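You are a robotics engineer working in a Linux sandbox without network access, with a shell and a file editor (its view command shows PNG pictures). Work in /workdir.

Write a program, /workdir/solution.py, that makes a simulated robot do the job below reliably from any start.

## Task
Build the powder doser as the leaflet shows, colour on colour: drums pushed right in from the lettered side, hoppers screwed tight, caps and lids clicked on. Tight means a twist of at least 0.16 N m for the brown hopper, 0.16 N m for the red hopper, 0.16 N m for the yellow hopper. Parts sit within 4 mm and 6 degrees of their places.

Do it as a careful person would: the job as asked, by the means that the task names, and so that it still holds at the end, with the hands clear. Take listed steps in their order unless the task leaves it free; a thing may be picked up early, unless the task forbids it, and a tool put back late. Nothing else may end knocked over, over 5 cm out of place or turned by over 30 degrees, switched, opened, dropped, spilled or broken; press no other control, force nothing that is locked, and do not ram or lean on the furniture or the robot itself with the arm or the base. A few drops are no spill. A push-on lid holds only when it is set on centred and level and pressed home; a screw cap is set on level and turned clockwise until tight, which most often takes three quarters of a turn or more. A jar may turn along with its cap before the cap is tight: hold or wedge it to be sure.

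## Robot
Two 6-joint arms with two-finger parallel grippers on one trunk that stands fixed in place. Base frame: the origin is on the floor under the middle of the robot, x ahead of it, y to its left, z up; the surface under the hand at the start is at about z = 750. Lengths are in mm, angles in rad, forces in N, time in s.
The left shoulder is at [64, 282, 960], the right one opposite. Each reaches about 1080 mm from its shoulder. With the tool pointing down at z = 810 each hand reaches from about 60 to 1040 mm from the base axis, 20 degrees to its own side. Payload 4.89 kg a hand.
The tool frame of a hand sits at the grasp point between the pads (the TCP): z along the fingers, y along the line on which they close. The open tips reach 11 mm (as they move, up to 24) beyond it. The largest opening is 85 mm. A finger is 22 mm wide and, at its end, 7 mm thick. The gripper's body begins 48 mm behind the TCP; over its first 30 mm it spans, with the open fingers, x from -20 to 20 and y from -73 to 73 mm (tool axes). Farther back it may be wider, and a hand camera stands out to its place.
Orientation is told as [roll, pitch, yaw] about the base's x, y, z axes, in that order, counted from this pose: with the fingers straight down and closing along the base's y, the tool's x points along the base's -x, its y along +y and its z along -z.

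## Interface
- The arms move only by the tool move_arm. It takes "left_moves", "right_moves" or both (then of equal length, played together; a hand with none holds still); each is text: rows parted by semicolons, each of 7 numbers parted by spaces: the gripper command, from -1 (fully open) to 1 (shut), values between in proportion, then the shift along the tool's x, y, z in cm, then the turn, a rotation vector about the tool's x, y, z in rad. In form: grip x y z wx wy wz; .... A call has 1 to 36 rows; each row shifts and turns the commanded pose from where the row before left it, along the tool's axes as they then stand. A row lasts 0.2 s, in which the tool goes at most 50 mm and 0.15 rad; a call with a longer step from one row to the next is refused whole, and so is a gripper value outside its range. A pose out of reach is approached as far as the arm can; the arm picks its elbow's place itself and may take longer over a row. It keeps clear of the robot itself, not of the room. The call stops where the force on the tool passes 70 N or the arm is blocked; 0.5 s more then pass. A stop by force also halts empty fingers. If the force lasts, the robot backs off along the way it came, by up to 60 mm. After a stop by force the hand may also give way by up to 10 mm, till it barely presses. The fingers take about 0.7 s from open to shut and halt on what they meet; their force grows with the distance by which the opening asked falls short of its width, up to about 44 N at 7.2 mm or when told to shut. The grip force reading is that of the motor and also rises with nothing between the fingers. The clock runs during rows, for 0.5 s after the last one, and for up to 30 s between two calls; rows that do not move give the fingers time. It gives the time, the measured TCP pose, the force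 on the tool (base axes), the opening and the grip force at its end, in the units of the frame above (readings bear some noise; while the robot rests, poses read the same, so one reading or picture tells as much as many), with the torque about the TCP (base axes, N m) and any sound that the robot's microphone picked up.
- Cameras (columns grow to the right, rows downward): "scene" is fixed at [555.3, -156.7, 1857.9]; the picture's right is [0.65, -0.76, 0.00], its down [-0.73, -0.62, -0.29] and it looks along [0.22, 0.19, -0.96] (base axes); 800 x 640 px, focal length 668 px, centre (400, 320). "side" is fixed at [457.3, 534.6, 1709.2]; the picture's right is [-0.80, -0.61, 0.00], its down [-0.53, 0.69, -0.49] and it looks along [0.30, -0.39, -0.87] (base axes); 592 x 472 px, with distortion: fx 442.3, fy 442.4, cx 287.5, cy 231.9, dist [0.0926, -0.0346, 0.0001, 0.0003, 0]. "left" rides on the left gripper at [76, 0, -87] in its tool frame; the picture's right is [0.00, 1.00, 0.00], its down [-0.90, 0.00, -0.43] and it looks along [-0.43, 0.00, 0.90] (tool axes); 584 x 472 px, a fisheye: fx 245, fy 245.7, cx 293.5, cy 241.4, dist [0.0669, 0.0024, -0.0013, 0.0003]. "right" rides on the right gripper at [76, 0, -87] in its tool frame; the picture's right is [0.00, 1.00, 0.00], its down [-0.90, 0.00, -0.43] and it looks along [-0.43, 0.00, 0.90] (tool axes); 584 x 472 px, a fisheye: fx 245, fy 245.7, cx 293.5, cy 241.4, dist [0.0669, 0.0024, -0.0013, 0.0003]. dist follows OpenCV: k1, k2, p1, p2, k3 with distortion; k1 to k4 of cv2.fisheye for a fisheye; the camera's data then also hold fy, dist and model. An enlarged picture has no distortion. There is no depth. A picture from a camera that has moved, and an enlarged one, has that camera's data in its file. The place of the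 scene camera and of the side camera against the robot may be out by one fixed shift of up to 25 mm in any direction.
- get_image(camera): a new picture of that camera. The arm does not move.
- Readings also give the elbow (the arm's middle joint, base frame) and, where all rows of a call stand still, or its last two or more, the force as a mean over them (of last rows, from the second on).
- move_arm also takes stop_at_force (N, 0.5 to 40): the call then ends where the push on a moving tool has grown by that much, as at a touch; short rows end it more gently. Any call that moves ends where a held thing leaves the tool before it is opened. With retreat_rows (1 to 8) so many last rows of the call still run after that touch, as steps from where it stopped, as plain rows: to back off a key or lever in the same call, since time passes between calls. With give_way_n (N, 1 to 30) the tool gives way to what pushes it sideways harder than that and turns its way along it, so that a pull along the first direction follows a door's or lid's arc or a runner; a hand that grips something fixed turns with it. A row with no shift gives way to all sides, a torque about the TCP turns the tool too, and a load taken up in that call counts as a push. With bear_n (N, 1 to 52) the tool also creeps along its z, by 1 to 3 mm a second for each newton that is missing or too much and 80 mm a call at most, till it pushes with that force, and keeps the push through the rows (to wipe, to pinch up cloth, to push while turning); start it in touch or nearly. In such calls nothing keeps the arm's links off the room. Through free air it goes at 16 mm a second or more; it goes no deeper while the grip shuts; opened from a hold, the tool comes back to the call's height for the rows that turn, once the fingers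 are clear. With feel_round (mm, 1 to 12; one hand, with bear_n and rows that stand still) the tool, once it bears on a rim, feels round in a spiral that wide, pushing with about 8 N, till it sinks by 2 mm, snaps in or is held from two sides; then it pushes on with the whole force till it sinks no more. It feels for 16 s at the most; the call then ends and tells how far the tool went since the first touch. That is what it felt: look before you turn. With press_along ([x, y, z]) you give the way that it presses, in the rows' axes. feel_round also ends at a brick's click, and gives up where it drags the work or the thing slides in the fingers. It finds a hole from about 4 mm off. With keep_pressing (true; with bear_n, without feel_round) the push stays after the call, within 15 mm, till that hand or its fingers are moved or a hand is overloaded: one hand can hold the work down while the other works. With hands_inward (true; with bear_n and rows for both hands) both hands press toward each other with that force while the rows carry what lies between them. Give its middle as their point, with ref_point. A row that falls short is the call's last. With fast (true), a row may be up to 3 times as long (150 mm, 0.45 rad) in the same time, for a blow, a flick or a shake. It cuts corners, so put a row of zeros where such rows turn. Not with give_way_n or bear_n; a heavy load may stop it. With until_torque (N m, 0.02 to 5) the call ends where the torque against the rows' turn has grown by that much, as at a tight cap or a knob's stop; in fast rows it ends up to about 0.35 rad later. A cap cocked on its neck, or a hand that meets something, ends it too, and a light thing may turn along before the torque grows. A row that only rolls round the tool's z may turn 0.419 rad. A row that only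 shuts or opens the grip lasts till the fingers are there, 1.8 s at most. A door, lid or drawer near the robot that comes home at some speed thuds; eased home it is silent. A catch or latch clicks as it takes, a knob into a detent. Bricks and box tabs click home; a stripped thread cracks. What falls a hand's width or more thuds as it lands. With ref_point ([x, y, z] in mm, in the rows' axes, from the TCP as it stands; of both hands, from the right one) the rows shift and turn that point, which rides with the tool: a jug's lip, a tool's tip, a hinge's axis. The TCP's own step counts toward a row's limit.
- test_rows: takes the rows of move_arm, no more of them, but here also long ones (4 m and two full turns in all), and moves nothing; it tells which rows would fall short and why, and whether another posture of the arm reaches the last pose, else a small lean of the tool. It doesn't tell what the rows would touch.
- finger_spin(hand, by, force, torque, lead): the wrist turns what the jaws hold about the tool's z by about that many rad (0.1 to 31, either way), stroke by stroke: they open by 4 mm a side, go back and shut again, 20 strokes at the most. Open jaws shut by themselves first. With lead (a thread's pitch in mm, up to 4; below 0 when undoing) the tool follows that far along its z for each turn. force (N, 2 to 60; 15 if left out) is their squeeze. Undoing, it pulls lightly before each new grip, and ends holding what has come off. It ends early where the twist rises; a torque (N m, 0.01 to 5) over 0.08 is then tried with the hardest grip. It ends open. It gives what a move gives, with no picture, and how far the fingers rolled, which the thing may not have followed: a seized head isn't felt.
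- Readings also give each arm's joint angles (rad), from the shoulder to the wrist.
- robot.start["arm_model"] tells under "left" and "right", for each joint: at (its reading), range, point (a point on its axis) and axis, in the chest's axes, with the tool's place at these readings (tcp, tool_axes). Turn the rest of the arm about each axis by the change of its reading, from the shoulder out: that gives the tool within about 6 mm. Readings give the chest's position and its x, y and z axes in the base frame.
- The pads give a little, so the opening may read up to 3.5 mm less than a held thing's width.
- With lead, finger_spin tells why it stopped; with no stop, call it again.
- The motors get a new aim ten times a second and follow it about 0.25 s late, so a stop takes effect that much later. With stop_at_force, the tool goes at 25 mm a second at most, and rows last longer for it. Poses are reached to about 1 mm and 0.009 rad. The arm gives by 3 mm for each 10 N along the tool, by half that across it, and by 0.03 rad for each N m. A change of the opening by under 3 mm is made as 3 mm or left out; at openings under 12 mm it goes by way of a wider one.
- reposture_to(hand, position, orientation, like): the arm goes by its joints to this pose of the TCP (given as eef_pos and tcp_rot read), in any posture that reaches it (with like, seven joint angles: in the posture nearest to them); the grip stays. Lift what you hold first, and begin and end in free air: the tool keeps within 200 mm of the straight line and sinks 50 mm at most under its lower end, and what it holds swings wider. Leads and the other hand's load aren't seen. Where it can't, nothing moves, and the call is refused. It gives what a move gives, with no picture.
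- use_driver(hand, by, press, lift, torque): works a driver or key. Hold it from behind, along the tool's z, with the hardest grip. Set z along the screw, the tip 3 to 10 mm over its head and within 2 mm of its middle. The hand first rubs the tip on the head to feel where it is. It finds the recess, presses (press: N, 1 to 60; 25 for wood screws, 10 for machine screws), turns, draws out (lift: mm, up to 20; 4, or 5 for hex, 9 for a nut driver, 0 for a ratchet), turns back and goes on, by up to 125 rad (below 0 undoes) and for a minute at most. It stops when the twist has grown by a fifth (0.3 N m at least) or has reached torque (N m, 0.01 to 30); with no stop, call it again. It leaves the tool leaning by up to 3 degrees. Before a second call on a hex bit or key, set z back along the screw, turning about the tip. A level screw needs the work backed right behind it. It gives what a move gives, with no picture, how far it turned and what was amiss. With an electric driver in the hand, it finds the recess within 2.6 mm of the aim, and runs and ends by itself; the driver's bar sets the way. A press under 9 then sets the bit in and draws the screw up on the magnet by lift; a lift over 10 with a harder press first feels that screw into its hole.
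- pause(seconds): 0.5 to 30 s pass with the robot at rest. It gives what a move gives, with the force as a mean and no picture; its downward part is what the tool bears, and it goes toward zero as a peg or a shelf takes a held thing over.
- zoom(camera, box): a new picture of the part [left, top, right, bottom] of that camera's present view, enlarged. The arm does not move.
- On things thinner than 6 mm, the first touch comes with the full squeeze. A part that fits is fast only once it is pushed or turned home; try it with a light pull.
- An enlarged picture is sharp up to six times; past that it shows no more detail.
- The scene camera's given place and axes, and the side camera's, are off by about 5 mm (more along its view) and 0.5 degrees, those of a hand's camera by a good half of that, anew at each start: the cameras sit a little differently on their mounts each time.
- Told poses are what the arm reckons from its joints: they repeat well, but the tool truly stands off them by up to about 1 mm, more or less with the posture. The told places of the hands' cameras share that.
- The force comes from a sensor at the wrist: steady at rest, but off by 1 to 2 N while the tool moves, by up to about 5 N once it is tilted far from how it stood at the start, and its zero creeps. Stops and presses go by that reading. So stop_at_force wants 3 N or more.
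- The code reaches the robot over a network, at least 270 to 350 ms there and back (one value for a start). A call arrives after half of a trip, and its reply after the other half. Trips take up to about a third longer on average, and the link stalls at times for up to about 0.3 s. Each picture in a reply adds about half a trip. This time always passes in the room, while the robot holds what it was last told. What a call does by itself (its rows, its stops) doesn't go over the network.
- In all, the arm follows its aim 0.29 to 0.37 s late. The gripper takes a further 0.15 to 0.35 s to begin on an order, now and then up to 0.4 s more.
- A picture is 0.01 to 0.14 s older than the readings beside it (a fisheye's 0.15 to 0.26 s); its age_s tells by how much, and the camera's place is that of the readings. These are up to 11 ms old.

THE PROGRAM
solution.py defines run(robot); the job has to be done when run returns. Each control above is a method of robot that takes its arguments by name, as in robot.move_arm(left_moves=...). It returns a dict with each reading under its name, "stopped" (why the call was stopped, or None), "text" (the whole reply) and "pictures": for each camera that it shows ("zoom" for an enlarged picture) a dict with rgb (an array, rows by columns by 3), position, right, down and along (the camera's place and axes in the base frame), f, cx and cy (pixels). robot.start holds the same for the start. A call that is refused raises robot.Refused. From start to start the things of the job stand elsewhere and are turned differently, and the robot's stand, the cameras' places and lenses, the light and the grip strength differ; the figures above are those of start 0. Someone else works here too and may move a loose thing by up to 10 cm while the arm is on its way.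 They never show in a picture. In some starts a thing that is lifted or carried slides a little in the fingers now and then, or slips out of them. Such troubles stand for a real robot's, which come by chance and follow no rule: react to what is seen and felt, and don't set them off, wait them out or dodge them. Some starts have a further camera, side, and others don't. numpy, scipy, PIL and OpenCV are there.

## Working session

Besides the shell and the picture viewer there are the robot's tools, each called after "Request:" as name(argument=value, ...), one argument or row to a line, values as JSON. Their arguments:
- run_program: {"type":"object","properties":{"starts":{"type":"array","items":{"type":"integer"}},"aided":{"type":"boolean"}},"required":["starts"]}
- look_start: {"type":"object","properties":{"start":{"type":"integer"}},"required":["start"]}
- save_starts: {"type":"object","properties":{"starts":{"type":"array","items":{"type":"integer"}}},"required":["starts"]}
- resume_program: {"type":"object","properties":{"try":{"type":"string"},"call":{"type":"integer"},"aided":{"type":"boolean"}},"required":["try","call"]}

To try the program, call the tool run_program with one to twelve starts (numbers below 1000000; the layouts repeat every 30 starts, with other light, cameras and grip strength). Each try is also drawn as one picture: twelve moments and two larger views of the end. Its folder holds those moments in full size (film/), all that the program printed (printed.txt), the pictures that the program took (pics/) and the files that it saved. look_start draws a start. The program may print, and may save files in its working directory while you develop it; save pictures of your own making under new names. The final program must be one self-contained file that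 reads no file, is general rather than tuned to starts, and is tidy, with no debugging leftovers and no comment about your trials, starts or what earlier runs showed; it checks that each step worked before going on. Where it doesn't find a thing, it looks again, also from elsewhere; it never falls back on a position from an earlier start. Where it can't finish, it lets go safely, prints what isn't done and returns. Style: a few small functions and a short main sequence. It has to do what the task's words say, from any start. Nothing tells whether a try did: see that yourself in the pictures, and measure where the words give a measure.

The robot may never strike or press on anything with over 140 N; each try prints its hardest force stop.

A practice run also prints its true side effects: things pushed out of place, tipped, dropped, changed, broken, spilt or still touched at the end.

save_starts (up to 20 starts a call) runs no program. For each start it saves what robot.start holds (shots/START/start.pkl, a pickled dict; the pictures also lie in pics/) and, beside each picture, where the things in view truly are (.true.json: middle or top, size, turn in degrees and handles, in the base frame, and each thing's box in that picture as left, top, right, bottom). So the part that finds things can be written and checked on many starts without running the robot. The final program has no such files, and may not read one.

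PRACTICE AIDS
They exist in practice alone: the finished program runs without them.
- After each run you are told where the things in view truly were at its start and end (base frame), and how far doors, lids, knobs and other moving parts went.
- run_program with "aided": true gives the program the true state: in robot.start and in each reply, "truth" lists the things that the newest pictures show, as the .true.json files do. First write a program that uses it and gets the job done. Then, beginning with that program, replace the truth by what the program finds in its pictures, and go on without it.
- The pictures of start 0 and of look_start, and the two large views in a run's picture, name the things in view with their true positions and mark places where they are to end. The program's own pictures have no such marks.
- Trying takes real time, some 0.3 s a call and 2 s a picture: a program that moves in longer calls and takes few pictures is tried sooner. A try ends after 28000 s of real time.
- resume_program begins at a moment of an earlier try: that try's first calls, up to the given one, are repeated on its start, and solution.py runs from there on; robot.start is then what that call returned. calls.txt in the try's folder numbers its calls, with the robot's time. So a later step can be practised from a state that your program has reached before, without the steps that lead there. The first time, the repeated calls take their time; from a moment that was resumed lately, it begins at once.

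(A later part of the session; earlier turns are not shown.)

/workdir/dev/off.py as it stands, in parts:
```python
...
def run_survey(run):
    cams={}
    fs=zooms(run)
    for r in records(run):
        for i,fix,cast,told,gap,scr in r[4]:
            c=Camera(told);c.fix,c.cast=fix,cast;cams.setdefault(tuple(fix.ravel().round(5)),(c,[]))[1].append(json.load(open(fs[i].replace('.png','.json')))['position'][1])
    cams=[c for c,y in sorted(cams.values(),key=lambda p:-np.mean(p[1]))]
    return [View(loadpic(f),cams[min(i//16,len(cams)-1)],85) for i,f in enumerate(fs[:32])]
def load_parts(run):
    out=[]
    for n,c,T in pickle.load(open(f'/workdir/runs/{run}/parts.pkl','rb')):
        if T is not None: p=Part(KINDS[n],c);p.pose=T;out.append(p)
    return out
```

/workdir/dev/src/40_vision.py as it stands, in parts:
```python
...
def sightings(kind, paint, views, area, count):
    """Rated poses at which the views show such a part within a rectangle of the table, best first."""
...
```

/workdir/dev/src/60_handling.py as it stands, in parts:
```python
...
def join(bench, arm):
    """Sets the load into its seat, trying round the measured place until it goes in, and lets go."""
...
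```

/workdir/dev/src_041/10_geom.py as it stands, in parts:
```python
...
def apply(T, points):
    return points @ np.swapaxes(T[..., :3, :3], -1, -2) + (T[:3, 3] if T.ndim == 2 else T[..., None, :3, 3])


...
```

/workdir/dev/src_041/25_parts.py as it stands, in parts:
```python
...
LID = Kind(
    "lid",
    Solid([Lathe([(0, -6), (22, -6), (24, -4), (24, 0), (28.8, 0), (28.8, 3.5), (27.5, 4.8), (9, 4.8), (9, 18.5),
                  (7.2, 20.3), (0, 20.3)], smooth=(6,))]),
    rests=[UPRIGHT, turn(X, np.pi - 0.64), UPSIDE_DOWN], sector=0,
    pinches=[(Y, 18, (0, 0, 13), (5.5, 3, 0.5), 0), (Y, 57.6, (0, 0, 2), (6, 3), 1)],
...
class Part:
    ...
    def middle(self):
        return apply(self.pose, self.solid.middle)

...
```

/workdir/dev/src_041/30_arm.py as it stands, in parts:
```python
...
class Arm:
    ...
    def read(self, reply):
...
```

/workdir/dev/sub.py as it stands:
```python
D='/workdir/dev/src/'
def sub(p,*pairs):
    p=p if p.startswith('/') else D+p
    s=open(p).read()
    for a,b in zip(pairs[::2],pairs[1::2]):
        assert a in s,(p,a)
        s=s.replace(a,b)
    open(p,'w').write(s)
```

```bash
cd /workdir; sed -n 215,389p dev/src/40_vision.py; cat /tmp/s1.py
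```

```text
        outlines = [(view, outline(solid, T, view)) for view in views]
        for _ in range(2):
            middle = apply(T, solid.middle)
            H, b = stiffness + np.eye(6), -stiffness @ moved
            for points, ways, offsets in (misfit(solid, T, v, e, reach) for v, e in outlines if len(e[0]) > 5):
                J = levers(points, ways, middle)
                H, b = H + J.T @ J, b + J.T @ offsets
            twist = np.linalg.solve(H, b)
            T, moved = nudge(twist, middle) @ T, moved + twist
    return T


def support(solid, T, views):
    """How well the pictures bear out each of the solid's visible edge points, from 0 to 1."""
    shares = [np.zeros(10)]
    for view in views:
        points, tangents = outline(solid, T, view)
        if len(points) > 5:
            _, offset, strength, width = view.edges_near(apply(T, points), tangents @ T[:3, :3].T, 1.2)
            shares.append(strength * np.exp(-(2 * offset / width) ** 2))
    return np.concatenate(shares)


def best_fit(solid, guesses, views, **options):
    """The best fit from several guesses, and its support; the first guess is kept unless another is clearly better."""
    fits = [fit(solid, T, views, **options) for T in guesses]
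    shares = [support(solid, T, views) for T in fits]
    merits = [share.sum() / np.sqrt(len(share)) for share in shares]
    best = np.argmax([1.07 * merits[0], *merits[1:]])
    return fits[best], shares[best].mean()


def calibrate(camera, solid, T, views):
    """Finds the camera's true place on its gripper from views of one solid; returns the solid's pose."""
    for reach in (5, 4, 3, 2, 1.2, 0.7, 0.5):
        outlines = [(view, outline(solid, T, view)) for view in views]
        for _ in range(3):
            middle = apply(T, solid.middle)
            H, b = np.eye(12), np.zeros(12)
            for view, edges in outlines:
                points, ways, offsets = misfit(solid, T, view, edges, reach)
                own = levers(apply(inv(view.pose), points), ways @ view.pose[:3, :3], 0)
                J = np.c_[levers(points, ways, middle), -own]
                H, b = H + J.T @ J, b + J.T @ offsets
            twist = np.linalg.solve(H, b)
            T, camera.fix = nudge(twist[:6], middle) @ T, camera.fix @ nudge(twist[6:], np.zeros(3))
    return T


def best_views(views, point, solid, count):
    """The views that would best show a solid at a point: all of it, large, and from above."""
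    ball = point + min(0.7 * solid.radius, 60) * np.vstack([np.eye(3), -np.eye(3), np.zeros(3)])
    rated = [(v.sees(ball).mean() ** 3 * v.f * (v.eye - point)[2] / norm(v.eye - point) ** 2, v) for v in views]
    rated.sort(key=lambda pair: -pair[0])
    return [view for rating, view in rated[:count] if rating > 0.25 * rated[0][0]]


def painted(solid, paint, T, views):
    """The share of the solid's visible faces that show its paint."""
    shares = [np.zeros(3)]
    for view in views:
        points = apply(T, solid.seen_skin(apply(inv(T), view.eye), 80))
        shares.append(likeness(view.colours(points), paint)[view.sees(points)])
    return np.concatenate(shares).mean()


def tilted(solid, T):
    """A pose tipped every way, by as much as lifts the solid's rim 10 mm, or by 0.28 at the most."""
    middle = pose(apply(T, solid.middle))
    hull = apply(inv(middle) @ T, solid.hull)
    axes = [turn(Z, a)[:3, 0] for a in around(8) + heading(T[:3, 1])]
    return [middle @ turn(axis, min(0.28, 10 / np.cross(axis, hull)[:, 2].max())) @ inv(middle) @ T for axis in axes]


def best_match(solid, paint, turns, spots, views):
    edges, faces = np.mean([view.match(solid, paint, turns, spots) for view in views], 0)
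    scores = (edges + 0.03) * (faces + 0.1)
    spot, k = np.unravel_index(scores.argmax(), scores.shape)
    return scores[spot, k], pose(spots[spot]) @ turns[k]


def rate(solid, paint, T, views):
    return support(solid, T, views).mean() * np.sqrt(painted(solid, paint, T, views))


def trust(part, T, views):
    """How well pictures bear out a part at a pose: mostly by its edges, as sheen can hide its paint."""
    colour = min(4 * painted(part.solid, part.paint, T, views), 1)
    return support(part.solid, T, views).mean() * np.sqrt(colour) / (0.75 if part.solid.glass else 1)


def merit(solid, paint, T, views):
    """Like the rating, but it gains by explaining more of the pictures."""
    shares = support(solid, T, views)
    return shares.sum() * np.sqrt(painted(solid, paint, T, views) / len(shares))


def rematch(solid, paint, guess, views):
    """The best match near a rough pose."""
    middle = apply(guess, solid.middle)
    spots = middle + grid(*[range(-6, 7, 2)] * 2, range(-9, 10, 3))
    turns = [turn(Z, k * 3 / solid.radius) @ pose(-middle) @ guess for k in (-1, 0, 1)]
    return best_match(solid, paint, np.array(turns), spots, views)


def polish(kind, paint, guess, views, rounds=3):
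    """The best pose near a guess and its rating; tries the part's twins, tilts and other heights too."""
    solid = kind.solid

    def likeliest(starts, count):
        return [T for _, T in sorted((rematch(solid, paint, T, views) for T in starts), key=lambda m: -m[0])[:count]]

    def winner(starts):
        fits = [fit(solid, T, views, (3, 1.5, 0.8)) for T in starts]
        return max(((merit(solid, paint, T, views), T) for T in fits), key=lambda pair: pair[0])

    best, T = winner([guess] + likeliest([guess @ twin for twin in kind.twins], 1))
    for _ in range(rounds):
        middle = pose(apply(T, solid.middle))
        level = min(kind.turns, key=lambda rest: norm(rest[2, :3] - T[2, :3]))
        starts = [shift(z=dz) @ middle @ swing(T[:3, :3] @ level[2, :3], Z) @ inv(middle) @ T
                  for dz in (-5, 5)]
        starts += likeliest([T @ twin for twin in kind.twins[1:]], 2)
        starts += likeliest([tipped for U in [T] + starts[2:3] for tipped in tilted(solid, U)], 3)
        score, found = winner(starts)
        if score > best:
            T = found
        if score < 1.03 * best:
            break
        best = score
    return rate(solid, paint, T, views), T


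def reconsider(kind, paint, guess, views):
    """Like polish; where the outcome is poor, it tries each way in which the part could lie at that place."""
    solid, found = kind.solid, [polish(kind, paint, guess, views)]
    if found[0][0] < 0.4:
        spots = np.r_[apply(guess, solid.middle)[:2], TABLE] + grid(*[range(-12, 13, 4)] * 2, (0, 5, 10))
        rests = np.round(kind.turns[:, 2, 2], 2)
        guesses = [best_match(solid, paint, kind.turns[rests == rest], spots, views)[1] for rest in np.unique(rests)]
        found += [polish(kind, paint, T, views) for T in guesses]
    return max(found, key=lambda pair: merit(solid, paint, pair[1], views))


def leading(solid, rated, count):
    """The best of some rated poses that lie apart."""
    kept = []
    for rating, T in sorted(rated, key=lambda pair: -pair[0]):
        if len(kept) < count and all(norm(apply(T - U, solid.middle)) > 12 for _, U in kept):
            kept.append((rating, T))
    return kept


def sightings(kind, paint, views, area, count):
    """Rated poses at which the views show such a part within a rectangle of the table, best first."""
    solid = kind.solid
    tile = grid(*[spaced(-24, 24, 4)] * 2, (-20, -9))
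    rough = []
    for middle in grid(*(spaced(low, high, 48) for low, high in area.T), [PLAN_HEIGHT]):
        near = best_views(views, middle, solid, 4)
        if near and np.mean([view.hints(paint, middle, 20 + solid.radius / 2) for view in near]) >= 0.5:
            rough.append(best_match(solid, paint, kind.turns, tile + middle, near))
    found = leading(solid, rough, 8 * count)
    for keep, refine in ((3 * count + 1, partial(rematch, solid, paint)),
                         (count + 2, partial(polish, kind, paint, rounds=0)),
                         (count + 2, partial(reconsider, kind, paint))):
        rated = []
        for _, guess in found:
            near = best_views(views, apply(guess, solid.middle), solid, 4) or views[:1]
            rating, T = refine(guess, near)
            rated.append((rating * min(len(near) / 3, 1), T))
        found = leading(solid, rated, keep)
    return found


exec(open('/workdir/dev/off.py').read())
for run in sys.argv[1:]:
    sv=run_survey(run);P=load_parts(run);t=time.process_time();print(run)
    area=np.array([(max(420,P[0].middle[0]-345),-660.),(1160,660)])
    for k,c,n in [(POST,'beech',2),(CUP,'white',3),(DRUM,'white',3),(CAP,'black',2)]+[(k,c,1) for k in (HOUSING,HOPPER,LID) for c in STATIONS]:
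        f=sightings(k,c,sv,area,n)
        print('  ',k.name,c,' '.join('%.2f%s'%(x,'*' if any(p.kind is k and norm(p.middle-apply(T,k.solid.middle))<8 for p in P) else '@%d,%d'%tuple(apply(T,k.solid.middle)[:2])) for x,T in f))
    print('   cpu %.0f'%(time.process_time()-t))
```

```bash
cd /workdir; cat dev/src/60_handling.py
```

```text
# ---------------------------------------------------------------- choosing grips

REGRASP = 2.5


def stance_efforts(kind, grips, widths):
    """The effort of holding a part by each grip (columns) while it lies on a bare table in each stance (rows)."""
    tools = kind.stances[:, None, None] @ np.array(kind.spins)[:, None] @ grips
    low = np.zeros(tools.shape[:-2])
    for width in np.unique(widths):
        corners = np.vstack([grid(*box.T) for box in swept_boxes(width)])
        for stance, row in zip(tools, low):
            row[:, widths == width] = (stance[:, widths == width, 2] @ np.c_[corners, np.ones(len(corners))].T).min(-1)
    return np.where((low > 1) & (lean(tools) < 1), lean(tools) ** 2 + 0.6 * (low < 2.4), np.inf).min(1)


def seat_efforts(bench, arm, part, grips, widths):
    """The effort of seating a part, for each of its seatings (rows) and each grip (columns)."""
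    tools = part.goal(part.kind.proud) @ part.kind.seatings[:, None] @ grips
    cost = effort(bench, arm, tools, widths, bench.relief(part))
    if part.kind is DRUM:
        wrists = tools[..., :3, 3] - 200 * tools[..., :3, 2]
        cost += (np.maximum(arm.side * (bench.bridge.middle[1] - wrists[..., 1]) - 20, 0) / 15) ** 2
        cost[1:] += 1.5
    return cost


def pick_efforts(bench, arm, part):
    grips, widths, drawbacks = part.kind.grips
    tools = part.pose @ np.array(part.kind.spins)[:, None] @ grips
    return effort(bench, arm, tools, widths, bench.relief(part)) + drawbacks


def plan(bench, part):
    """The first grip on the cheapest way to a part's seat, and what it costs to go on from each stance."""
    (grips, widths, drawbacks), landings = part.kind.grips, part.kind.landings
    seats = np.array([seat_efforts(bench, arm, part, grips, widths).min(0) for arm in bench.arms])
    stances = stance_efforts(part.kind, grips, widths)
    detours, tipping = np.inf, landings != np.arange(len(landings))
    for _ in range(3):
        onward = REGRASP + tipping + (stances + drawbacks + np.minimum(seats.min(0), detours)).min(1)[landings]
        detours = (stances + onward[:, None]).min(0)
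    picks = np.array([pick_efforts(bench, arm, part) for arm in bench.arms])
    return bench.easiest(picks + np.minimum(seats, detours)[:, None]), onward


# ---------------------------------------------------------------- picking and placing

SLIDES = np.array([*(shift(x) for x in (0, 5, -5, 10, -10)), *(shift(z=z) for z in (-5, 5, 10, 15, 20, 26, 32)),
                   *(shift(z=14) @ turn(Y, a) @ shift(z=-14) for a in (0.15, -0.15, 0.3, -0.3, 0.5, -0.5))])
HOPS = np.array([[(0, 0), (1.5, 0), (-1.5, 0)], [(0, 0), (0, 1.5), (0, -1.5)], [(2, 2), (-2, 0), (1, -2)]])


def reach_for(bench, arm, part, grip, opening, clear=CLEAR):
    """Brings the fingers to a pose in a part's frame, after a last look at the part."""
    arm.opening = min(opening, WIDEST)
    travel(bench, arm, part.pose @ grip @ shift(z=-clear))
    glance(bench, arm, part, (part.pose @ grip)[:3, 3])
    tool = part.pose @ grip
    arm.settle(tool @ shift(z=5 - clear))
    if arm.feel(tool, 5, step=4):
        bench.shunned.append(tool)
        raise Mishap(f"the fingers met something on their way to the {part}")
    arm.settle(tool)


def clasp(arm, part, width):
    arm.jaws(0)
    if abs(arm.gap - width) > 3:
        raise Mishap(f"the fingers missed the {part} and shut to {arm.gap:.0f} mm")


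def weigh_up(arm, view):
    """Measures how the load sits between the fingers; marks it as doubted if the picture leaves that open."""
    part, T, tied = arm.load, arm.load.pose, springs((0.1, 3, 0.1), (30, 1, 30), arm.pose[:3, :3])
    for _ in range(2):
        T, share = best_fit(part.solid, arm.pose @ SLIDES @ inv(arm.pose) @ T, [view], stiffness=tied)
        if share > 0.6:
            break
    clear = share > 0.45 - 0.06 * min(part.misgivings, 2)
    if clear:
        part.pose, arm.grip = T, inv(T) @ arm.pose
    part.doubted = not clear or abs(arm.gap - arm.width) > 3


def vouch(arm, view):
    """Goes on only with a load whose place between the fingers is known."""
    weigh_up(arm, view)
    if arm.load.doubted:
        arm.load.misgivings += 1
        raise Mishap(f"the {arm.load} has shifted in the fingers")


def lift(bench, arm):
    """Raises the load: out of its seat if it sticks there, or else edging away from what may overhang it."""
    part = arm.load
    if part.engaged:
        move = pose((part.kind.lead + 6 - part.errors()[0]) * part.way_out)
    else:
        relief, hull = bench.relief(), part.hull[::3]
        moves = np.array([shift(z=14), *(shift(20 * np.cos(a), 20 * np.sin(a), 14) for a in around(8))])
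        points = np.vstack([hull, apply(arm.pose, hand_points(arm.width))])
        crowding = (relief.grown(20)[Relief.cells(apply(moves, hull))] > hull[:, 2].max()).mean(1)
        risk = relief.risk(apply(moves, points)) + relief.risk(apply((moves + np.eye(4)) / 2, points + 2 * Z))
        strain = np.minimum(arm.posture(shift(z=28) @ moves @ arm.pose).strain, 10)
        move = moves[np.argmin(risk + strain + 10 * crowding + 0.3 * moves[:, :2, 3].any(1))]
    arm.go(move @ arm.pose, step=8)
    arm.go(shift(z=28) @ arm.pose, step=15)


def pick(bench, part, side, spin, index):
    """Takes a part up by one of its grips; gives the arm that holds it."""
    arm, (grips, widths, _) = bench.arms[side], part.kind.grips
    grip, width = part.kind.spins[spin] @ grips[index], float(widths[index])
    reach_for(bench, arm, part, grip, width + SLACK)
    clasp(arm, part, width)
    arm.load, arm.grip, arm.width, part.built = part, grip, width, False
    taken = arm.pose
    lift(bench, arm)
    vouch(arm, arm.picture(part.hull))
    if apply(inv(arm.grip) - inv(grip), part.solid.middle)[2] > 12:
        arm.feel(taken, 4, step=3)
        let_go(arm)
        raise Mishap(f"the {part} was sliding out of the fingers")
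    return arm


def let_go(arm):
    """Opens the fingers a little and draws them back."""
    arm.load, arm.staying = None, False
    arm.jaws(max(arm.gap + SLACK * (arm.opening < arm.gap - 1), arm.opening))
    arm.move(arm.pose @ shift(z=-CLEAR), step=20)


def free_spots(bench, part):
    """The best few places on bare table in front of the plinth."""
    free = bench.bare & (bench.heights(part).grown(4) == 0)
    room = cv2.distanceTransform(free.astype(np.uint8), cv2.DIST_L2, 5) * Relief.CELL
    offsets = grid(range(-280, -110, 20), range(-200, 201, 25))
    spots = np.c_[bench.plinth.middle[:2] + offsets, np.full(len(offsets), TABLE)]
    cost = np.maximum(100 - room[Relief.cells(spots)], 0) + 0.1 * norm(spots[:, :2] - (600, 0), axis=1)
    return spots[np.argsort(cost)[:12:3]]


def set_down(bench, arm, stance=None):
    """Sets the load down on a free spot: in a given stance or the easiest, or failing that just as it is held."""
    part, kind, relief = arm.load, arm.load.kind, bench.relief()
    stance = stance_efforts(kind, arm.grip[None], np.array([arm.width])).argmin() if stance is None else stance
    spins = kind.stances[stance] @ kind.spins
    attitudes = spins[lean(spins @ arm.grip).argmin()], kind.grounded(part.pose)
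    places = np.array([pose(spot) @ T @ U for U, spot, T in product(attitudes, free_spots(bench, part), ROUND)])
    cost = effort(bench, arm, places @ arm.grip, arm.width, relief) + np.repeat([0, 10], len(places) // 2)
    cost += np.maximum(relief.depth(apply(places, part.solid.hull[::3]), 10) - 1, 0)
    cost += (norm(rotvec(inv(part.pose) @ places), axis=1) * part.solid.radius / 250) ** 2
    tool = places[bench.easiest(cost)] @ arm.grip
    travel(bench, arm, shift(z=50) @ tool)
    if not (arm.feel(shift(z=10) @ tool, 6, step=4) or arm.feel(shift(z=-12) @ tool, 4)):
        bench.shunned.append(tool)
        raise Mishap(f"nothing bears the {part} there")
    let_go(arm)


def fetch(bench, part):
    """Takes a part up in a grip that suits its seat, setting it down and taking it anew where that is needed."""
    for _ in range(5):
        choice, onward = plan(bench, part)
        arm = pick(bench, part, *choice)
        held = arm.grip[None], np.array([arm.width])
        detours = stance_efforts(part.kind, *held)[:, 0] + onward
        if seat_efforts(bench, arm, part, *held).min() < min(detours.min(), WORST):
            return arm
        set_down(bench, arm, detours.argmin())
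        locate(bench, part)
    raise Mishap(f"no grip on the {part} suits its seat")


def steady(bench, worker, tool):
    """Brings one hand near a pose, and has the other hold the far end of the bridge, below the cap there."""
    travel(bench, worker, tool @ shift(z=-CLEAR))
    arm, inward = worker.other, worker.side * QUARTER
    cap = next(part for part in bench.parts if part.kind is CAP and part.station * arm.side > 0)
    cap.pose = pose(cap.pose[:3, 3], bench.bridge.pose[:3, :3])
    worker.staying = True
    try:
        reach_for(bench, arm, cap, shift(z=-13.5) @ aimed(inward, 0.4, inward) @ shift(z=-tip(56)), 72)
    finally:
        worker.staying = False
    arm.staying = True
    clasp(arm, bench.bridge, 56)


def round_seat(part, points):
    return points[norm(points - part.goal()[:3, 3], axis=1) < 75 + part.solid.radius / 2]


def outlook(bench, arm, tool):
    """A pose near this one from which the camera sees the load's host past the gripper and the load."""
    part, host, relief = arm.load, arm.load.host, bench.relief()
    tools = np.array([pose(offset) @ tool for offset in grid((0, -75, 75, 150), [0], (0, 70))])
    cost = effort(bench, arm, tools, arm.width, relief, 10) + norm((tools - tool)[:, :3, 3], axis=1) / 250
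    cost += relief.risk(apply(tools @ inv(arm.grip), part.solid.hull[::5]))
    for k, T in enumerate(tools):
        view = arm.foresee(T)
        edges = apply(host.pose, host.solid.seen_edges(apply(inv(host.pose), view.eye))[0])
        cost[k] += 0.5 / (view.sees(round_seat(part, edges)).mean() + 0.05)
    return tools[np.argmin(cost)]


def line_up(bench, arm, views):
    """Measures the load and its host in one picture, taken from where the hand stands."""
    part, host = arm.load, arm.load.host
    view = arm.picture(np.vstack([part.hull, round_seat(part, host.hull)]))
    vouch(arm, view)
    views.append(screened(bench, host, view))
    if not refit(bench, host, views):
        raise Mishap(f"the {host} is not where it was")


def join(bench, arm):
    """Sets the load into its seat, trying round the measured place until it goes in, and lets go."""
    part, kind, snaps = arm.load, arm.load.kind, arm.snaps
    spin = kind.seatings[bench.easiest(seat_efforts(bench, arm, part, arm.grip[None], arm.width))[0]]
    across = part.host.pose[:3, [2, 1] if kind is DRUM else [0, 1]]

    def tool(out, hop=(0, 0)):
        high = 1.5 * (kind is DRUM) * Z  # a drum that comes in high lifts its housing, one that comes in low jams
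        return pose(across @ hop + high) @ part.goal(out) @ spin @ arm.grip

    def sunk():
        return part.errors()[0] < kind.proud + min(3.0, (kind.lead - kind.proud) / 2)

    first = outlook(bench, arm, tool(kind.lead + 35))
    if kind is DRUM:
        steady(bench, arm, first)
    for hops in HOPS:
        views = []
        travel(bench, arm, first)
        line_up(bench, arm, views)
        if stride(arm.pose, tool(kind.lead + 25)) > 30:
            travel(bench, arm, tool(kind.lead + 25))
        arm.go(tool(kind.lead + 8), step=20)
        line_up(bench, arm, views)
        for hop in hops:
            arm.settle(tool(kind.lead + 3, hop))
            arm.feel(tool(kind.proud - 3 * (kind is not DRUM), hop), 4 if kind is DRUM else 6, step=1.3)
            if not sunk() and kind is not DRUM:
                arm.wriggle(-part.way_out)
            elif not sunk() and part.errors()[0] < kind.lead - 6:
                arm.feel(tool(kind.proud, hop), 6, step=1.3)
            if sunk() or kind is HOPPER:  # a hopper is judged by sight, as drawing it off may lift its housing
                part.built, part.fast = True, not kind.proud or (kind in (CAP, LID) and arm.snaps > snaps)
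                return let_go(arm)
            arm.go(pose(part.way_out * (kind.lead + 4 - part.errors()[0])) @ arm.pose, step=10)
    raise Mishap(f"the {part} does not go in")
```

```bash
cd /workdir; cat dev/src/65_finish.py dev/src/70_task.py dev/src/90_dev.py
```

```text
# ---------------------------------------------------------------- driving parts home

UPRIGHT_AIMS = np.array([aimed(yaw) for yaw in around(12)])


def press(bench, arm, part):
    """Clicks a cap or a lid on with the shut fingertips."""
    tools = fingertip(UPRIGHT_AIMS, part.middle + (part.solid.high - part.solid.middle + 6) * Z, -Z)
    tool, snaps = tools[bench.easiest(effort(bench, arm, tools, 0, bench.relief(), 18))], arm.snaps
    reach_for(bench, arm, part, inv(part.pose) @ tool, 0, 18)
    start = arm.pose
    if arm.feel(shift(z=-14) @ start, 4):
        for force in (28, 50):
            if arm.snaps == snaps:
                arm.play([np.eye(4)] * 8, bear_n=force)
    arm.move(shift(z=30) @ arm.pose, step=10)
    part.fast = part.fast or arm.snaps > snaps


def screw(bench, arm, part):
    """Screws a hopper tight while the other hand holds the bridge."""
    tools = pose(apply(part.pose, 58 * Z)) @ UPRIGHT_AIMS @ shift(z=-tip(56))
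    tool = tools[bench.easiest(effort(bench, arm, tools, 56, bench.relief(part)))]
    steady(bench, arm, tool)
    reach_for(bench, arm, part, inv(part.pose) @ tool, 67)
    for _ in range(4):
        arm.read(arm.robot.finger_spin(hand=arm.name, by=7, force=30, torque=0.3, lead=3))
        if arm.stopped:
            break
    part.fast, arm.opening = "torque asked" in arm.stopped, arm.gap
    part.sink()
    let_go(arm)


def pinch(bench, arm, part):
    """Slides a drum home by closing the fingers across its knob and the back of its housing."""
    housing, span = part.host, 60.2
    grip = part.seat @ shift(span / 2 - 16, 0, -6) @ aimed(-arm.side * QUARTER) @ shift(z=-tip(span))
    steady(bench, arm, housing.pose @ grip)
    reach_for(bench, arm, housing, shift(x=-max(part.errors()[0] / 2 - 1, 0)) @ grip, WIDEST)
    arm.go(housing.pose @ grip, step=2)
    for opening in (76, 68, 0):
        arm.jaws(opening)
    part.fast = abs(arm.gap - span) < 2
    part.sink(arm.gap - span)
    let_go(arm)


def poke(bench, arm, part):
    """Pushes a drum home with a fingertip, where its hopper is in the way of a pinch."""
    housing, before = part.host, shift(x=-part.errors()[0] - 8)
    aims = np.array([aimed(yaw, 0.8) for yaw in (0, np.pi)])
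    grips = part.seat @ fingertip(aims, -16 * X, X)
    grip = grips[bench.easiest(effort(bench, arm, housing.pose @ before @ grips, 0, bench.relief(part)))]
    steady(bench, arm, housing.pose @ before @ grip)
    reach_for(bench, arm, housing, before @ grip, 0)
    arm.feel(housing.pose @ shift(x=4) @ grip, 4, step=1)
    part.fast = True
    part.sink()
    let_go(arm)


def drive_home(bench, part):
    """Finishes a joint that needs more than setting in."""
    arm = bench.arms[int(part.station < 0)] if part.station else bench.arm_near(part.middle)
    covered = len(bench.guests(part.host)) > 1
    {CAP: press, LID: press, HOPPER: screw, DRUM: poke if covered else pinch}[part.kind](bench, arm, part)


# ---------------------------------------------------------------- making room to work

FARTHEST_PULL = 46


def drag(bench, part, distance):
    """Pulls the plinth or the bridge toward the robot by a fingertip in its middle hole."""
    tilts, play = ([0], 8) if part.kind is PLINTH else ([0.5, 0.65, 0.8], 3)  # leaning, it would ride up a heavy part
    aims = np.array([aimed(yaw, tilt) for yaw in (0, np.pi) for tilt in tilts])
    grips = fingertip(aims, np.array([-4.5, 0, 9]), -Z)
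    above = shift(z=14) @ grips
    side, index = bench.easiest([effort(bench, arm, part.pose @ above, 0, bench.relief()) for arm in bench.arms])
    arm = bench.arms[side]
    reach_for(bench, arm, part, above[index], 0)
    if not arm.feel(part.pose @ grips[index], 5):
        start = arm.pose
        arm.move(shift(x=-distance - play) @ start, step=3, stop_at_force=25)
        bench.put(part, shift(x=min(arm.pose[0, 3] - start[0, 3] + play - 2, 0)) @ part.pose)
        arm.move(shift(x=play) @ arm.pose, step=3)
    arm.go(shift(z=20) @ arm.pose, shift(z=20) @ arm.pose @ shift(z=-CLEAR), step=15)


def clear_way(bench, part, distance):
    """Sets aside the loose parts that lie where the plinth or the bridge is to be pulled."""
    path = Relief.of(np.vstack([part.hull, part.hull - (distance + 4) * X])).grown(4)
    for other in bench.others(bench.plinth, bench.bridge):
        if other.kind is not POST and path[Relief.cells(other.hull)].any():
            locate(bench, other)
            choice = bench.easiest([pick_efforts(bench, arm, other) for arm in bench.arms])
            set_down(bench, pick(bench, other, *choice))


def strain_at(bench, part, pull):
    """How hard it would be, after such a pull, to take up the bridge or to work on top of the doser."""
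    pulled = shift(x=-pull) @ part.pose
    if part.kind is BRIDGE:
        grips, widths, drawbacks = part.kind.grips
        relief = bench.relief(part)
        return min((effort(bench, arm, pulled @ grips, widths, relief) + drawbacks).min() for arm in bench.arms) / 4
    tools = np.array([pulled @ pose((0, y, 285), DOWN) for y in STATIONS.values()])
    left, right = (arm.posture(tools).strain for arm in bench.arms)
    return max(left[0], min(left[1], right[1]), right[2])


def draw_near(bench, part):
    """Pulls the plinth or the bridge within reach; true once no pull is needed or allowed."""
    locate(bench, part)
    nearest = bench.plinth.pose[0, 3] + 110 if part.host else bench.origin[0] - FARTHEST_PULL
    pulls = np.arange(max(part.pose[0, 3] - nearest, 0), -4, -4).clip(0)
    strains = np.array([strain_at(bench, part, pull) for pull in pulls]).clip(0.5, 9)
    distance = pulls[np.flatnonzero(strains == strains.min())[-1 if strains.min() < 9 else 0]]
    if distance < 5 or strains[-1] < 0.8:
        return True
    clear_way(bench, part, distance)
    drag(bench, part, distance)
    return False


# ---------------------------------------------------------------- the job


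def free_hands(bench):
    """Lets go of the bridge and sets down what is held; after a mishap, draws back from whatever was touched."""
    for arm in sorted(bench.arms, key=lambda arm: not arm.staying):
        if arm.load and bench.troubles > 3:
            arm.feel(shift(z=TABLE - arm.pose[2, 3]) @ arm.pose, 5, step=3)
            let_go(arm)
        elif arm.load:
            if arm.load.engaged:
                lift(bench, arm)
            weigh_up(arm, arm.picture(arm.load.hull))
            set_down(bench, arm)
        elif arm.staying or (bench.troubles and stride(arm.pose, arm.rest) > 30):
            let_go(arm)
    bench.troubles = 0


def attempt(bench, step, *arguments):
    """Frees the hands and does a step; true if the step leaves nothing to do."""
    try:
        free_hands(bench)
        return step(bench, *arguments)
    except (Mishap, bench.refusal, ValueError, IndexError, cv2.error) as mishap:
        print(f"Mishap: {mishap}")
        bench.troubles += 1
        return False


def persist(tries, bench, step, *arguments):
    return any(attempt(bench, step, *arguments) for _ in range(tries))


def make_room(bench):
    for part in (bench.plinth, bench.bridge):
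        persist(4, bench, draw_near, part)


def advance(bench, part):
    """Looks at a part and takes it one step nearer its seat; true once it is seen to be home."""
    for other in bench.parts:
        if other.built and other.doubted and (other is part.host or other.kind is CAP):
            relocate(bench, other)
    if not part.host.built:
        return False
    locate(bench, part)
    if part.home:
        return True
    if part.built and part.kind.proud:
        drive_home(bench, part)
    else:
        join(bench, fetch(bench, part))
    return False


def reopen(bench, *kinds):
    """Has all parts of these kinds checked once more."""
    for part in bench.parts:
        part.done = part.done and part.kind not in kinds


def assemble(bench):
    """Works at the first part that is not done, till none is left or one cannot be set in."""
    while todo := [part for part in bench.parts if not part.done and (part.tries or not part.built)]:
        part = todo[0]
        if not part.tries:
            return
        part.done = attempt(bench, advance, part)
        part.tries -= not part.done
        bench.refusals *= not part.done
        if bench.plinth.doubted and not bench.guests(bench.plinth):
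            make_room(bench)
        if bench.troubles and not bench.bridge.built:  # they may have been knocked, and the bridge will cover them
            reopen(bench, CUP, POST)
        if bench.parts[-1].fast and not part.done:  # drums creep out as the doser is shaken
            reopen(bench, DRUM)


def run(robot):
    bench = Bench(robot)
    if persist(2, bench, survey):
        make_room(bench)
        assemble(bench)
    persist(6, bench, withdraw)
    undone = [str(part) for part in bench.parts if not part.finished]
    print("Not done: " + ", ".join(undone) if undone else "The doser is built.")
import sys, time, pickle, traceback
np.set_printoptions(suppress=True, linewidth=200, precision=2)
cv2.setNumThreads(1)
_F = open("log.txt", "w", buffering=1); _P = open("fits.pkl", "wb"); _S = dict(t=0, pic=0, calls=0, truth=[], t0=time.time())
def LOG(*a): _F.write("%6.0f c%d p%d " % (_S["t"], _S["calls"], _S["pic"]) + " ".join(map(str, a)) + "\n")
def _show(T): return "%s %s" % (T[:3, 3].round(1), np.degrees(Rotation.from_matrix(T[:3, :3]).as_euler("xyz")).round(1))
def _err(part, T=None):
    m = apply(part.pose if T is None else T, part.solid.middle)
    c = [m - t["centre"] for t in _S["truth"] if part.kind.name in t["name"] and (part.paint not in STATIONS or part.paint in t["name"])]
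    return "true-err %s" % min(c, key=norm).round(1) if c else ""
def _dump(tag, part, T, views):
    pickle.dump((tag, part.kind.name, part.paint, T, [(v.index, v.camera.fix, v.camera.cast, v.camera.told, v.gap, [([k.name for k in (PLINTH, BRIDGE, POST, CUP, CAP, HOUSING, DRUM, HOPPER, LID) if k.solid is s][0], U) for s, U in v.screens]) for v in views]), _P); _P.flush()
class _Spy:
    def __init__(s, robot): s.r, s.start, s.Refused = robot, robot.start, robot.Refused
    def __getattr__(s, name):
        def call(**k):
            rep = getattr(s.r, name)(**k); _S["calls"] += 1; _S["t"] = rep.get("time_s", _S["t"])
            if name == "zoom": _S["pic"] += 1; _S["truth"] = rep.get("truth", [])
            else:
                odd = [l for l in rep["text"].split("\n") if not l.startswith(("left_", "right_", "time_s", "chest", "stopped", "truth")) and l.strip() and "joints allow" not in l and "stops so far" not in l and "commanded pose now lies" not in l]
                if (rep["stopped"] and "as was asked" not in rep["stopped"]) or odd: LOG("    ", name, {a: b for a, b in k.items() if "moves" not in a}, rep["stopped"], " | ".join(odd)[:330])
            return rep
        return call
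def _wrap(name, after=None, before=None, owner=None):
    f = getattr(owner, name) if owner else globals()[name]
    def g(*a, **k):
        if before: before(*a, **k)
        r = f(*a, **k)
        if after: after(r, *a, **k)
        return r
    g.__name__ = name
    setattr(owner, name, g) if owner else globals().__setitem__(name, g)
def _tag(v, arm, *a): v.index, v.gap = _S["pic"] - 1, arm.gap
_wrap("picture", _tag, owner=Arm)
_wrap("trust", lambda r, p, T, v: _S.update(rate=r, views=v, T=T))
_wrap("best_fit", lambda r, *a, **k: _S.update(best=r))
_wrap("lift", lambda r, b, a: LOG("  lifted", (a.pose - _S["from"])[:3, 3].round(0)), lambda b, a: _S.update({"from": a.pose}))
_wrap("easiest", None, lambda b, c: (sys._getframe(2).f_code.co_name != "look" or np.min(c) > 4) and LOG("  cost", sys._getframe(2).f_code.co_name, "%.1f" % np.min(c)), owner=Bench)
_wrap("examine", lambda r, b, p: (LOG("  examine", p, "r%.2f" % r[0], "n%d" % len(_S["views"]), _show(r[1]), "moved %.1f" % stride(r[1], p.pose), _err(p, r[1])), _dump("examine", p, r[1], _S["views"])))
_wrap("locate", lambda r, b, p: p.built and p.host and LOG("  seat", p, "out/aside/angle", np.array(p.errors()) * [1, 1, 57.3], "fast", p.fast))
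_wrap("refit", lambda r, b, p, v: (LOG("  refit", p, r, "r%.2f n%d" % (_S["rate"], len(support(p.solid, p.pose, v))), "moved", (_S["T"] - _S["old"])[:3, 3].round(1), "%.1f" % np.degrees(norm(rotvec(inv(_S["old"]) @ _S["T"]))), _err(p, _S["T"])), _dump("refit", p, _S["T"], v)), lambda b, p, v: _S.update(old=p.pose, T=p.pose, rate=-1))
_wrap("weigh_up", lambda r, a, v: (LOG("  in hand", a.load, "r%.2f" % _S["best"][1], "DOUBT" * a.load.doubted, "slid", (apply(inv(a.grip), a.load.solid.middle) - apply(inv(_S["old"]), a.load.solid.middle)).round(1), np.degrees(rotvec(inv(a.grip) @ _S["old"])).round(1), _err(a.load)), _dump("hand", a.load, _S["best"][0], [v])), lambda a, v: _S.update(old=a.grip))
_wrap("clasp", lambda r, a, p, w: LOG("  clasp", a.name, p, "gap %.1f/%.1f" % (a.gap, w), "lean %.2f" % lean(a.pose), a.pose[:3, 3].round(1), "F", a.force))
_wrap("feel", lambda r, a, goal, *x, **k: (r or sys._getframe(2).f_code.co_name != "reach_for") and LOG("  feel", sys._getframe(2).f_code.co_name, r, "short", (a.pose - goal)[:3, 3].round(1), "F", a.force, "lean %.2f" % lean(a.pose), np.array(a.load.errors()) * [1, 1, 57.3] if a.load and sys._getframe(2).f_code.co_name == "join" else ""), owner=Arm)
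_wrap("settle", lambda r, a, goal: stride(a.pose, goal) > 1.5 and LOG("  unsettled", sys._getframe(2).f_code.co_name, _show(inv(goal) @ a.pose)), owner=Arm)
_wrap("wriggle", lambda r, a, w: LOG("  wriggle", np.array(a.load.errors()) * [1, 1, 57.3]), owner=Arm)
for _n in ("press", "screw", "pinch", "poke"):
    _wrap(_n, lambda r, b, a, p, n=_n: LOG("  did", n, a.name, p, p.fast, np.array(p.errors()).round(2)))
_wrap("outlook", lambda r, b, a, T: LOG("  outlook", (r - T)[:3, 3], "lean %.2f" % lean(T)))
_wrap("drag", None, lambda b, p, d: LOG("DRAG", p, d))
_wrap("set_down", None, lambda b, a, s=None: LOG("  set down", a.load, s))
_wrap("sightings", lambda r, k, p, *a: LOG("  sight", k.name, p, " ".join("%.2f@%s" % (x, apply(T, k.solid.middle).round().astype(int)) for x, T in r)))
def _surveyed(r, b):
    LOG("fix", *[_show(a.camera.fix) for a in b.arms]); np.savez_compressed("chart.npz", ground=b.ground, bare=b.bare)
    pickle.dump([(p.kind.name, p.paint, p.pose) for p in b.parts], open("parts.pkl", "wb"))
_wrap("survey", _surveyed)
_attempt = attempt
class _TimeUp(Exception): pass
def attempt(bench, step, *a):
    LOG("STEP", step.__name__, *a[:1], getattr(a[0], "station", "") if a else "", "wall %.0f cpu %.0f" % (time.time() - _S["t0"], time.process_time()))
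    if _S["t"] > 3700 and step is not withdraw: LOG("TIME UP"); return False
    def guarded(*x):
        try: return step(*x)
        except (Mishap, bench.refusal) as e: LOG("MISHAP", e); raise
        except Exception: LOG("BUG", traceback.format_exc()); raise Mishap("bug")
    return _attempt(bench, guarded, *a)
_free_hands = free_hands
def free_hands(bench):
    try: return _free_hands(bench)
    except (Mishap, bench.refusal) as e: LOG("MISHAP freeing", e); raise
    except Exception: LOG("BUG", traceback.format_exc()); raise Mishap("bug")
_run = run
def run(robot):
    _run(_Spy(robot)); import resource; LOG("END wall %.0f cpu %.0f mem %d" % (time.time() - _S["t0"], time.process_time(), resource.getrusage(0).ru_maxrss / 1000))
```

```bash
cd /workdir; export OMP_NUM_THREADS=1; ls runs | tail -12; cat > /tmp/s2.py <<'E'
exec(open('/workdir/dev/off.py').read())
run=sys.argv[1]
sv=run_survey(run);P=load_parts(run)
area=np.array([(max(420,P[0].middle[0]-345),-660.),(1160,660)])
_l=leading
def leading(solid,rated,count):
    r=_l(solid,rated,30)
    print(count,' '.join('%.3f@%d,%d'%(x,*apply(T,solid.middle)[:2]) for x,T in r))
    return r[:count]
t=time.process_time()
sightings(LID,'yellow',sv,area,1);print(time.process_time()-t)
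E
python /tmp/s2.py 041_start43 & python dev/mock.py 0 4 | tail -5; wait
```

```text
040_start35
040_start41
041_start30
041_start31
041_start35
041_start36
041_start38
041_start39
041_start40
041_start41
041_start43
041_start44
8 0.331@557,-312 0.239@760,-351 0.185@642,-375 0.180@984,-473 0.145@764,-328 0.131@652,-382 0.127@949,-139 0.124@973,-477 0.120@1004,-520 0.117@1034,-548 0.107@1022,-517 0.091@563,-331 0.088@791,-351 0.084@845,-33 0.077@1068,-552 0.061@845,13 0.060@980,-135 0.054@1022,-429 0.052@996,-422 0.046@831,-17 0.045@996,37 0.044@976,-155 0.044@835,17 0.042@722,-335 0.042@961,41 0.038@650,-316 0.037@1058,-583 0.037@807,-320 0.037@1046,187 0.034@557,-281
4 0.305@557,-312 0.237@760,-347 0.210@762,-334 0.193@644,-381 0.191@990,-471 0.173@979,-471 0.167@648,-382 0.125@947,-139
3 0.230@557,-310 0.191@761,-348 0.166@766,-334 0.152@644,-381
3 0.261@767,-346 0.247@565,-310
7.763901199
   drum False plan 4.9 [r w20 l0.33] set_down 0.1 plan 0.8 [l w26 l0.09] join 0.8
   brown hopper False plan 3.0 [l w56 l0.65] join 0.6
The doser is built.
   {'cup': '0/0 0/0 0/0', 'upright': '0/0 0/0', 'bridge': '-75/0', 'cap': '0/0 0/0', 'housing': '0/0 0/0 0/0', 'drum': '75/70 150/70 0/0', 'hopper': '0/0 0/0 0/0', 'lid': '0/0 0/0 0/0'}
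  calls 565 rows 4693 pics 226 cpu 24
```

```bash
cd /workdir; export OMP_NUM_THREADS=1; python - <<'E'
exec(open('/workdir/dev/sub.py').read())
sub('40_vision.py', "((3 * count + 1, partial(rematch, solid, paint)),\n                         (count + 2, partial(polish", "((3 * count + 3, partial(rematch, solid, paint)),\n                         (count + 3, partial(polish")
E
python /tmp/s2.py 041_start43 | tail -3 & python dev/mock.py 18 | tail -3; wait; python dev/build.py; cp -r dev/src dev/src_042
```

```text
4 0.230@557,-310 0.191@761,-348 0.175@984,-468 0.166@766,-334 0.152@644,-381
3 0.261@767,-346 0.247@565,-310 0.199@993,-458
9.994731448
The doser is built.
   {'cup': '0/0 0/0 0/0', 'upright': '0/0 0/0', 'bridge': '75/0', 'cap': '0/0 0/0', 'housing': '0/0 0/70 0/0', 'drum': '-75/70 150/70 0/70', 'hopper': '0/0 0/0 0/0', 'lid': '0/0 0/0 0/0'}
  calls 563 rows 4736 pics 223 cpu 26
2126 lines
```

```bash
cd /workdir; python - <<'E'
exec(open('/workdir/dev/sub.py').read())
sub('40_vision.py', "((3 * count + 3, partial(rematch, solid, paint)),\n                         (count + 3, partial(polish", "((3 * count + 1, partial(rematch, solid, paint)),\n                         (count + 2, partial(polish")
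E
python dev/build.py; rm -rf dev/src_042; cp -r dev/src dev/src_042; grep -n "truth" solution.py | cut -c1-150; df -h /workdir | tail -1; du -sh runs
```

```text
2126 lines
2056:_F = open("log.txt", "w", buffering=1); _P = open("fits.pkl", "wb"); _S = dict(t=0, pic=0, calls=0, truth=[], t0=time.time())
2061:    c = [m - t["centre"] for t in _S["truth"] if part.kind.name in t["name"] and (part.paint not in STATIONS or part.paint in t["name"])]
2070:            if name == "zoom": _S["pic"] += 1; _S["truth"] = rep.get("truth", [])
2072:                odd = [l for l in rep["text"].split("\n") if not l.startswith(("left_", "right_", "time_s", "chest", "stopped", "truth")) and l.s
/dev/vda        252G  8.6G   73G  11% /
6.8G	runs
```

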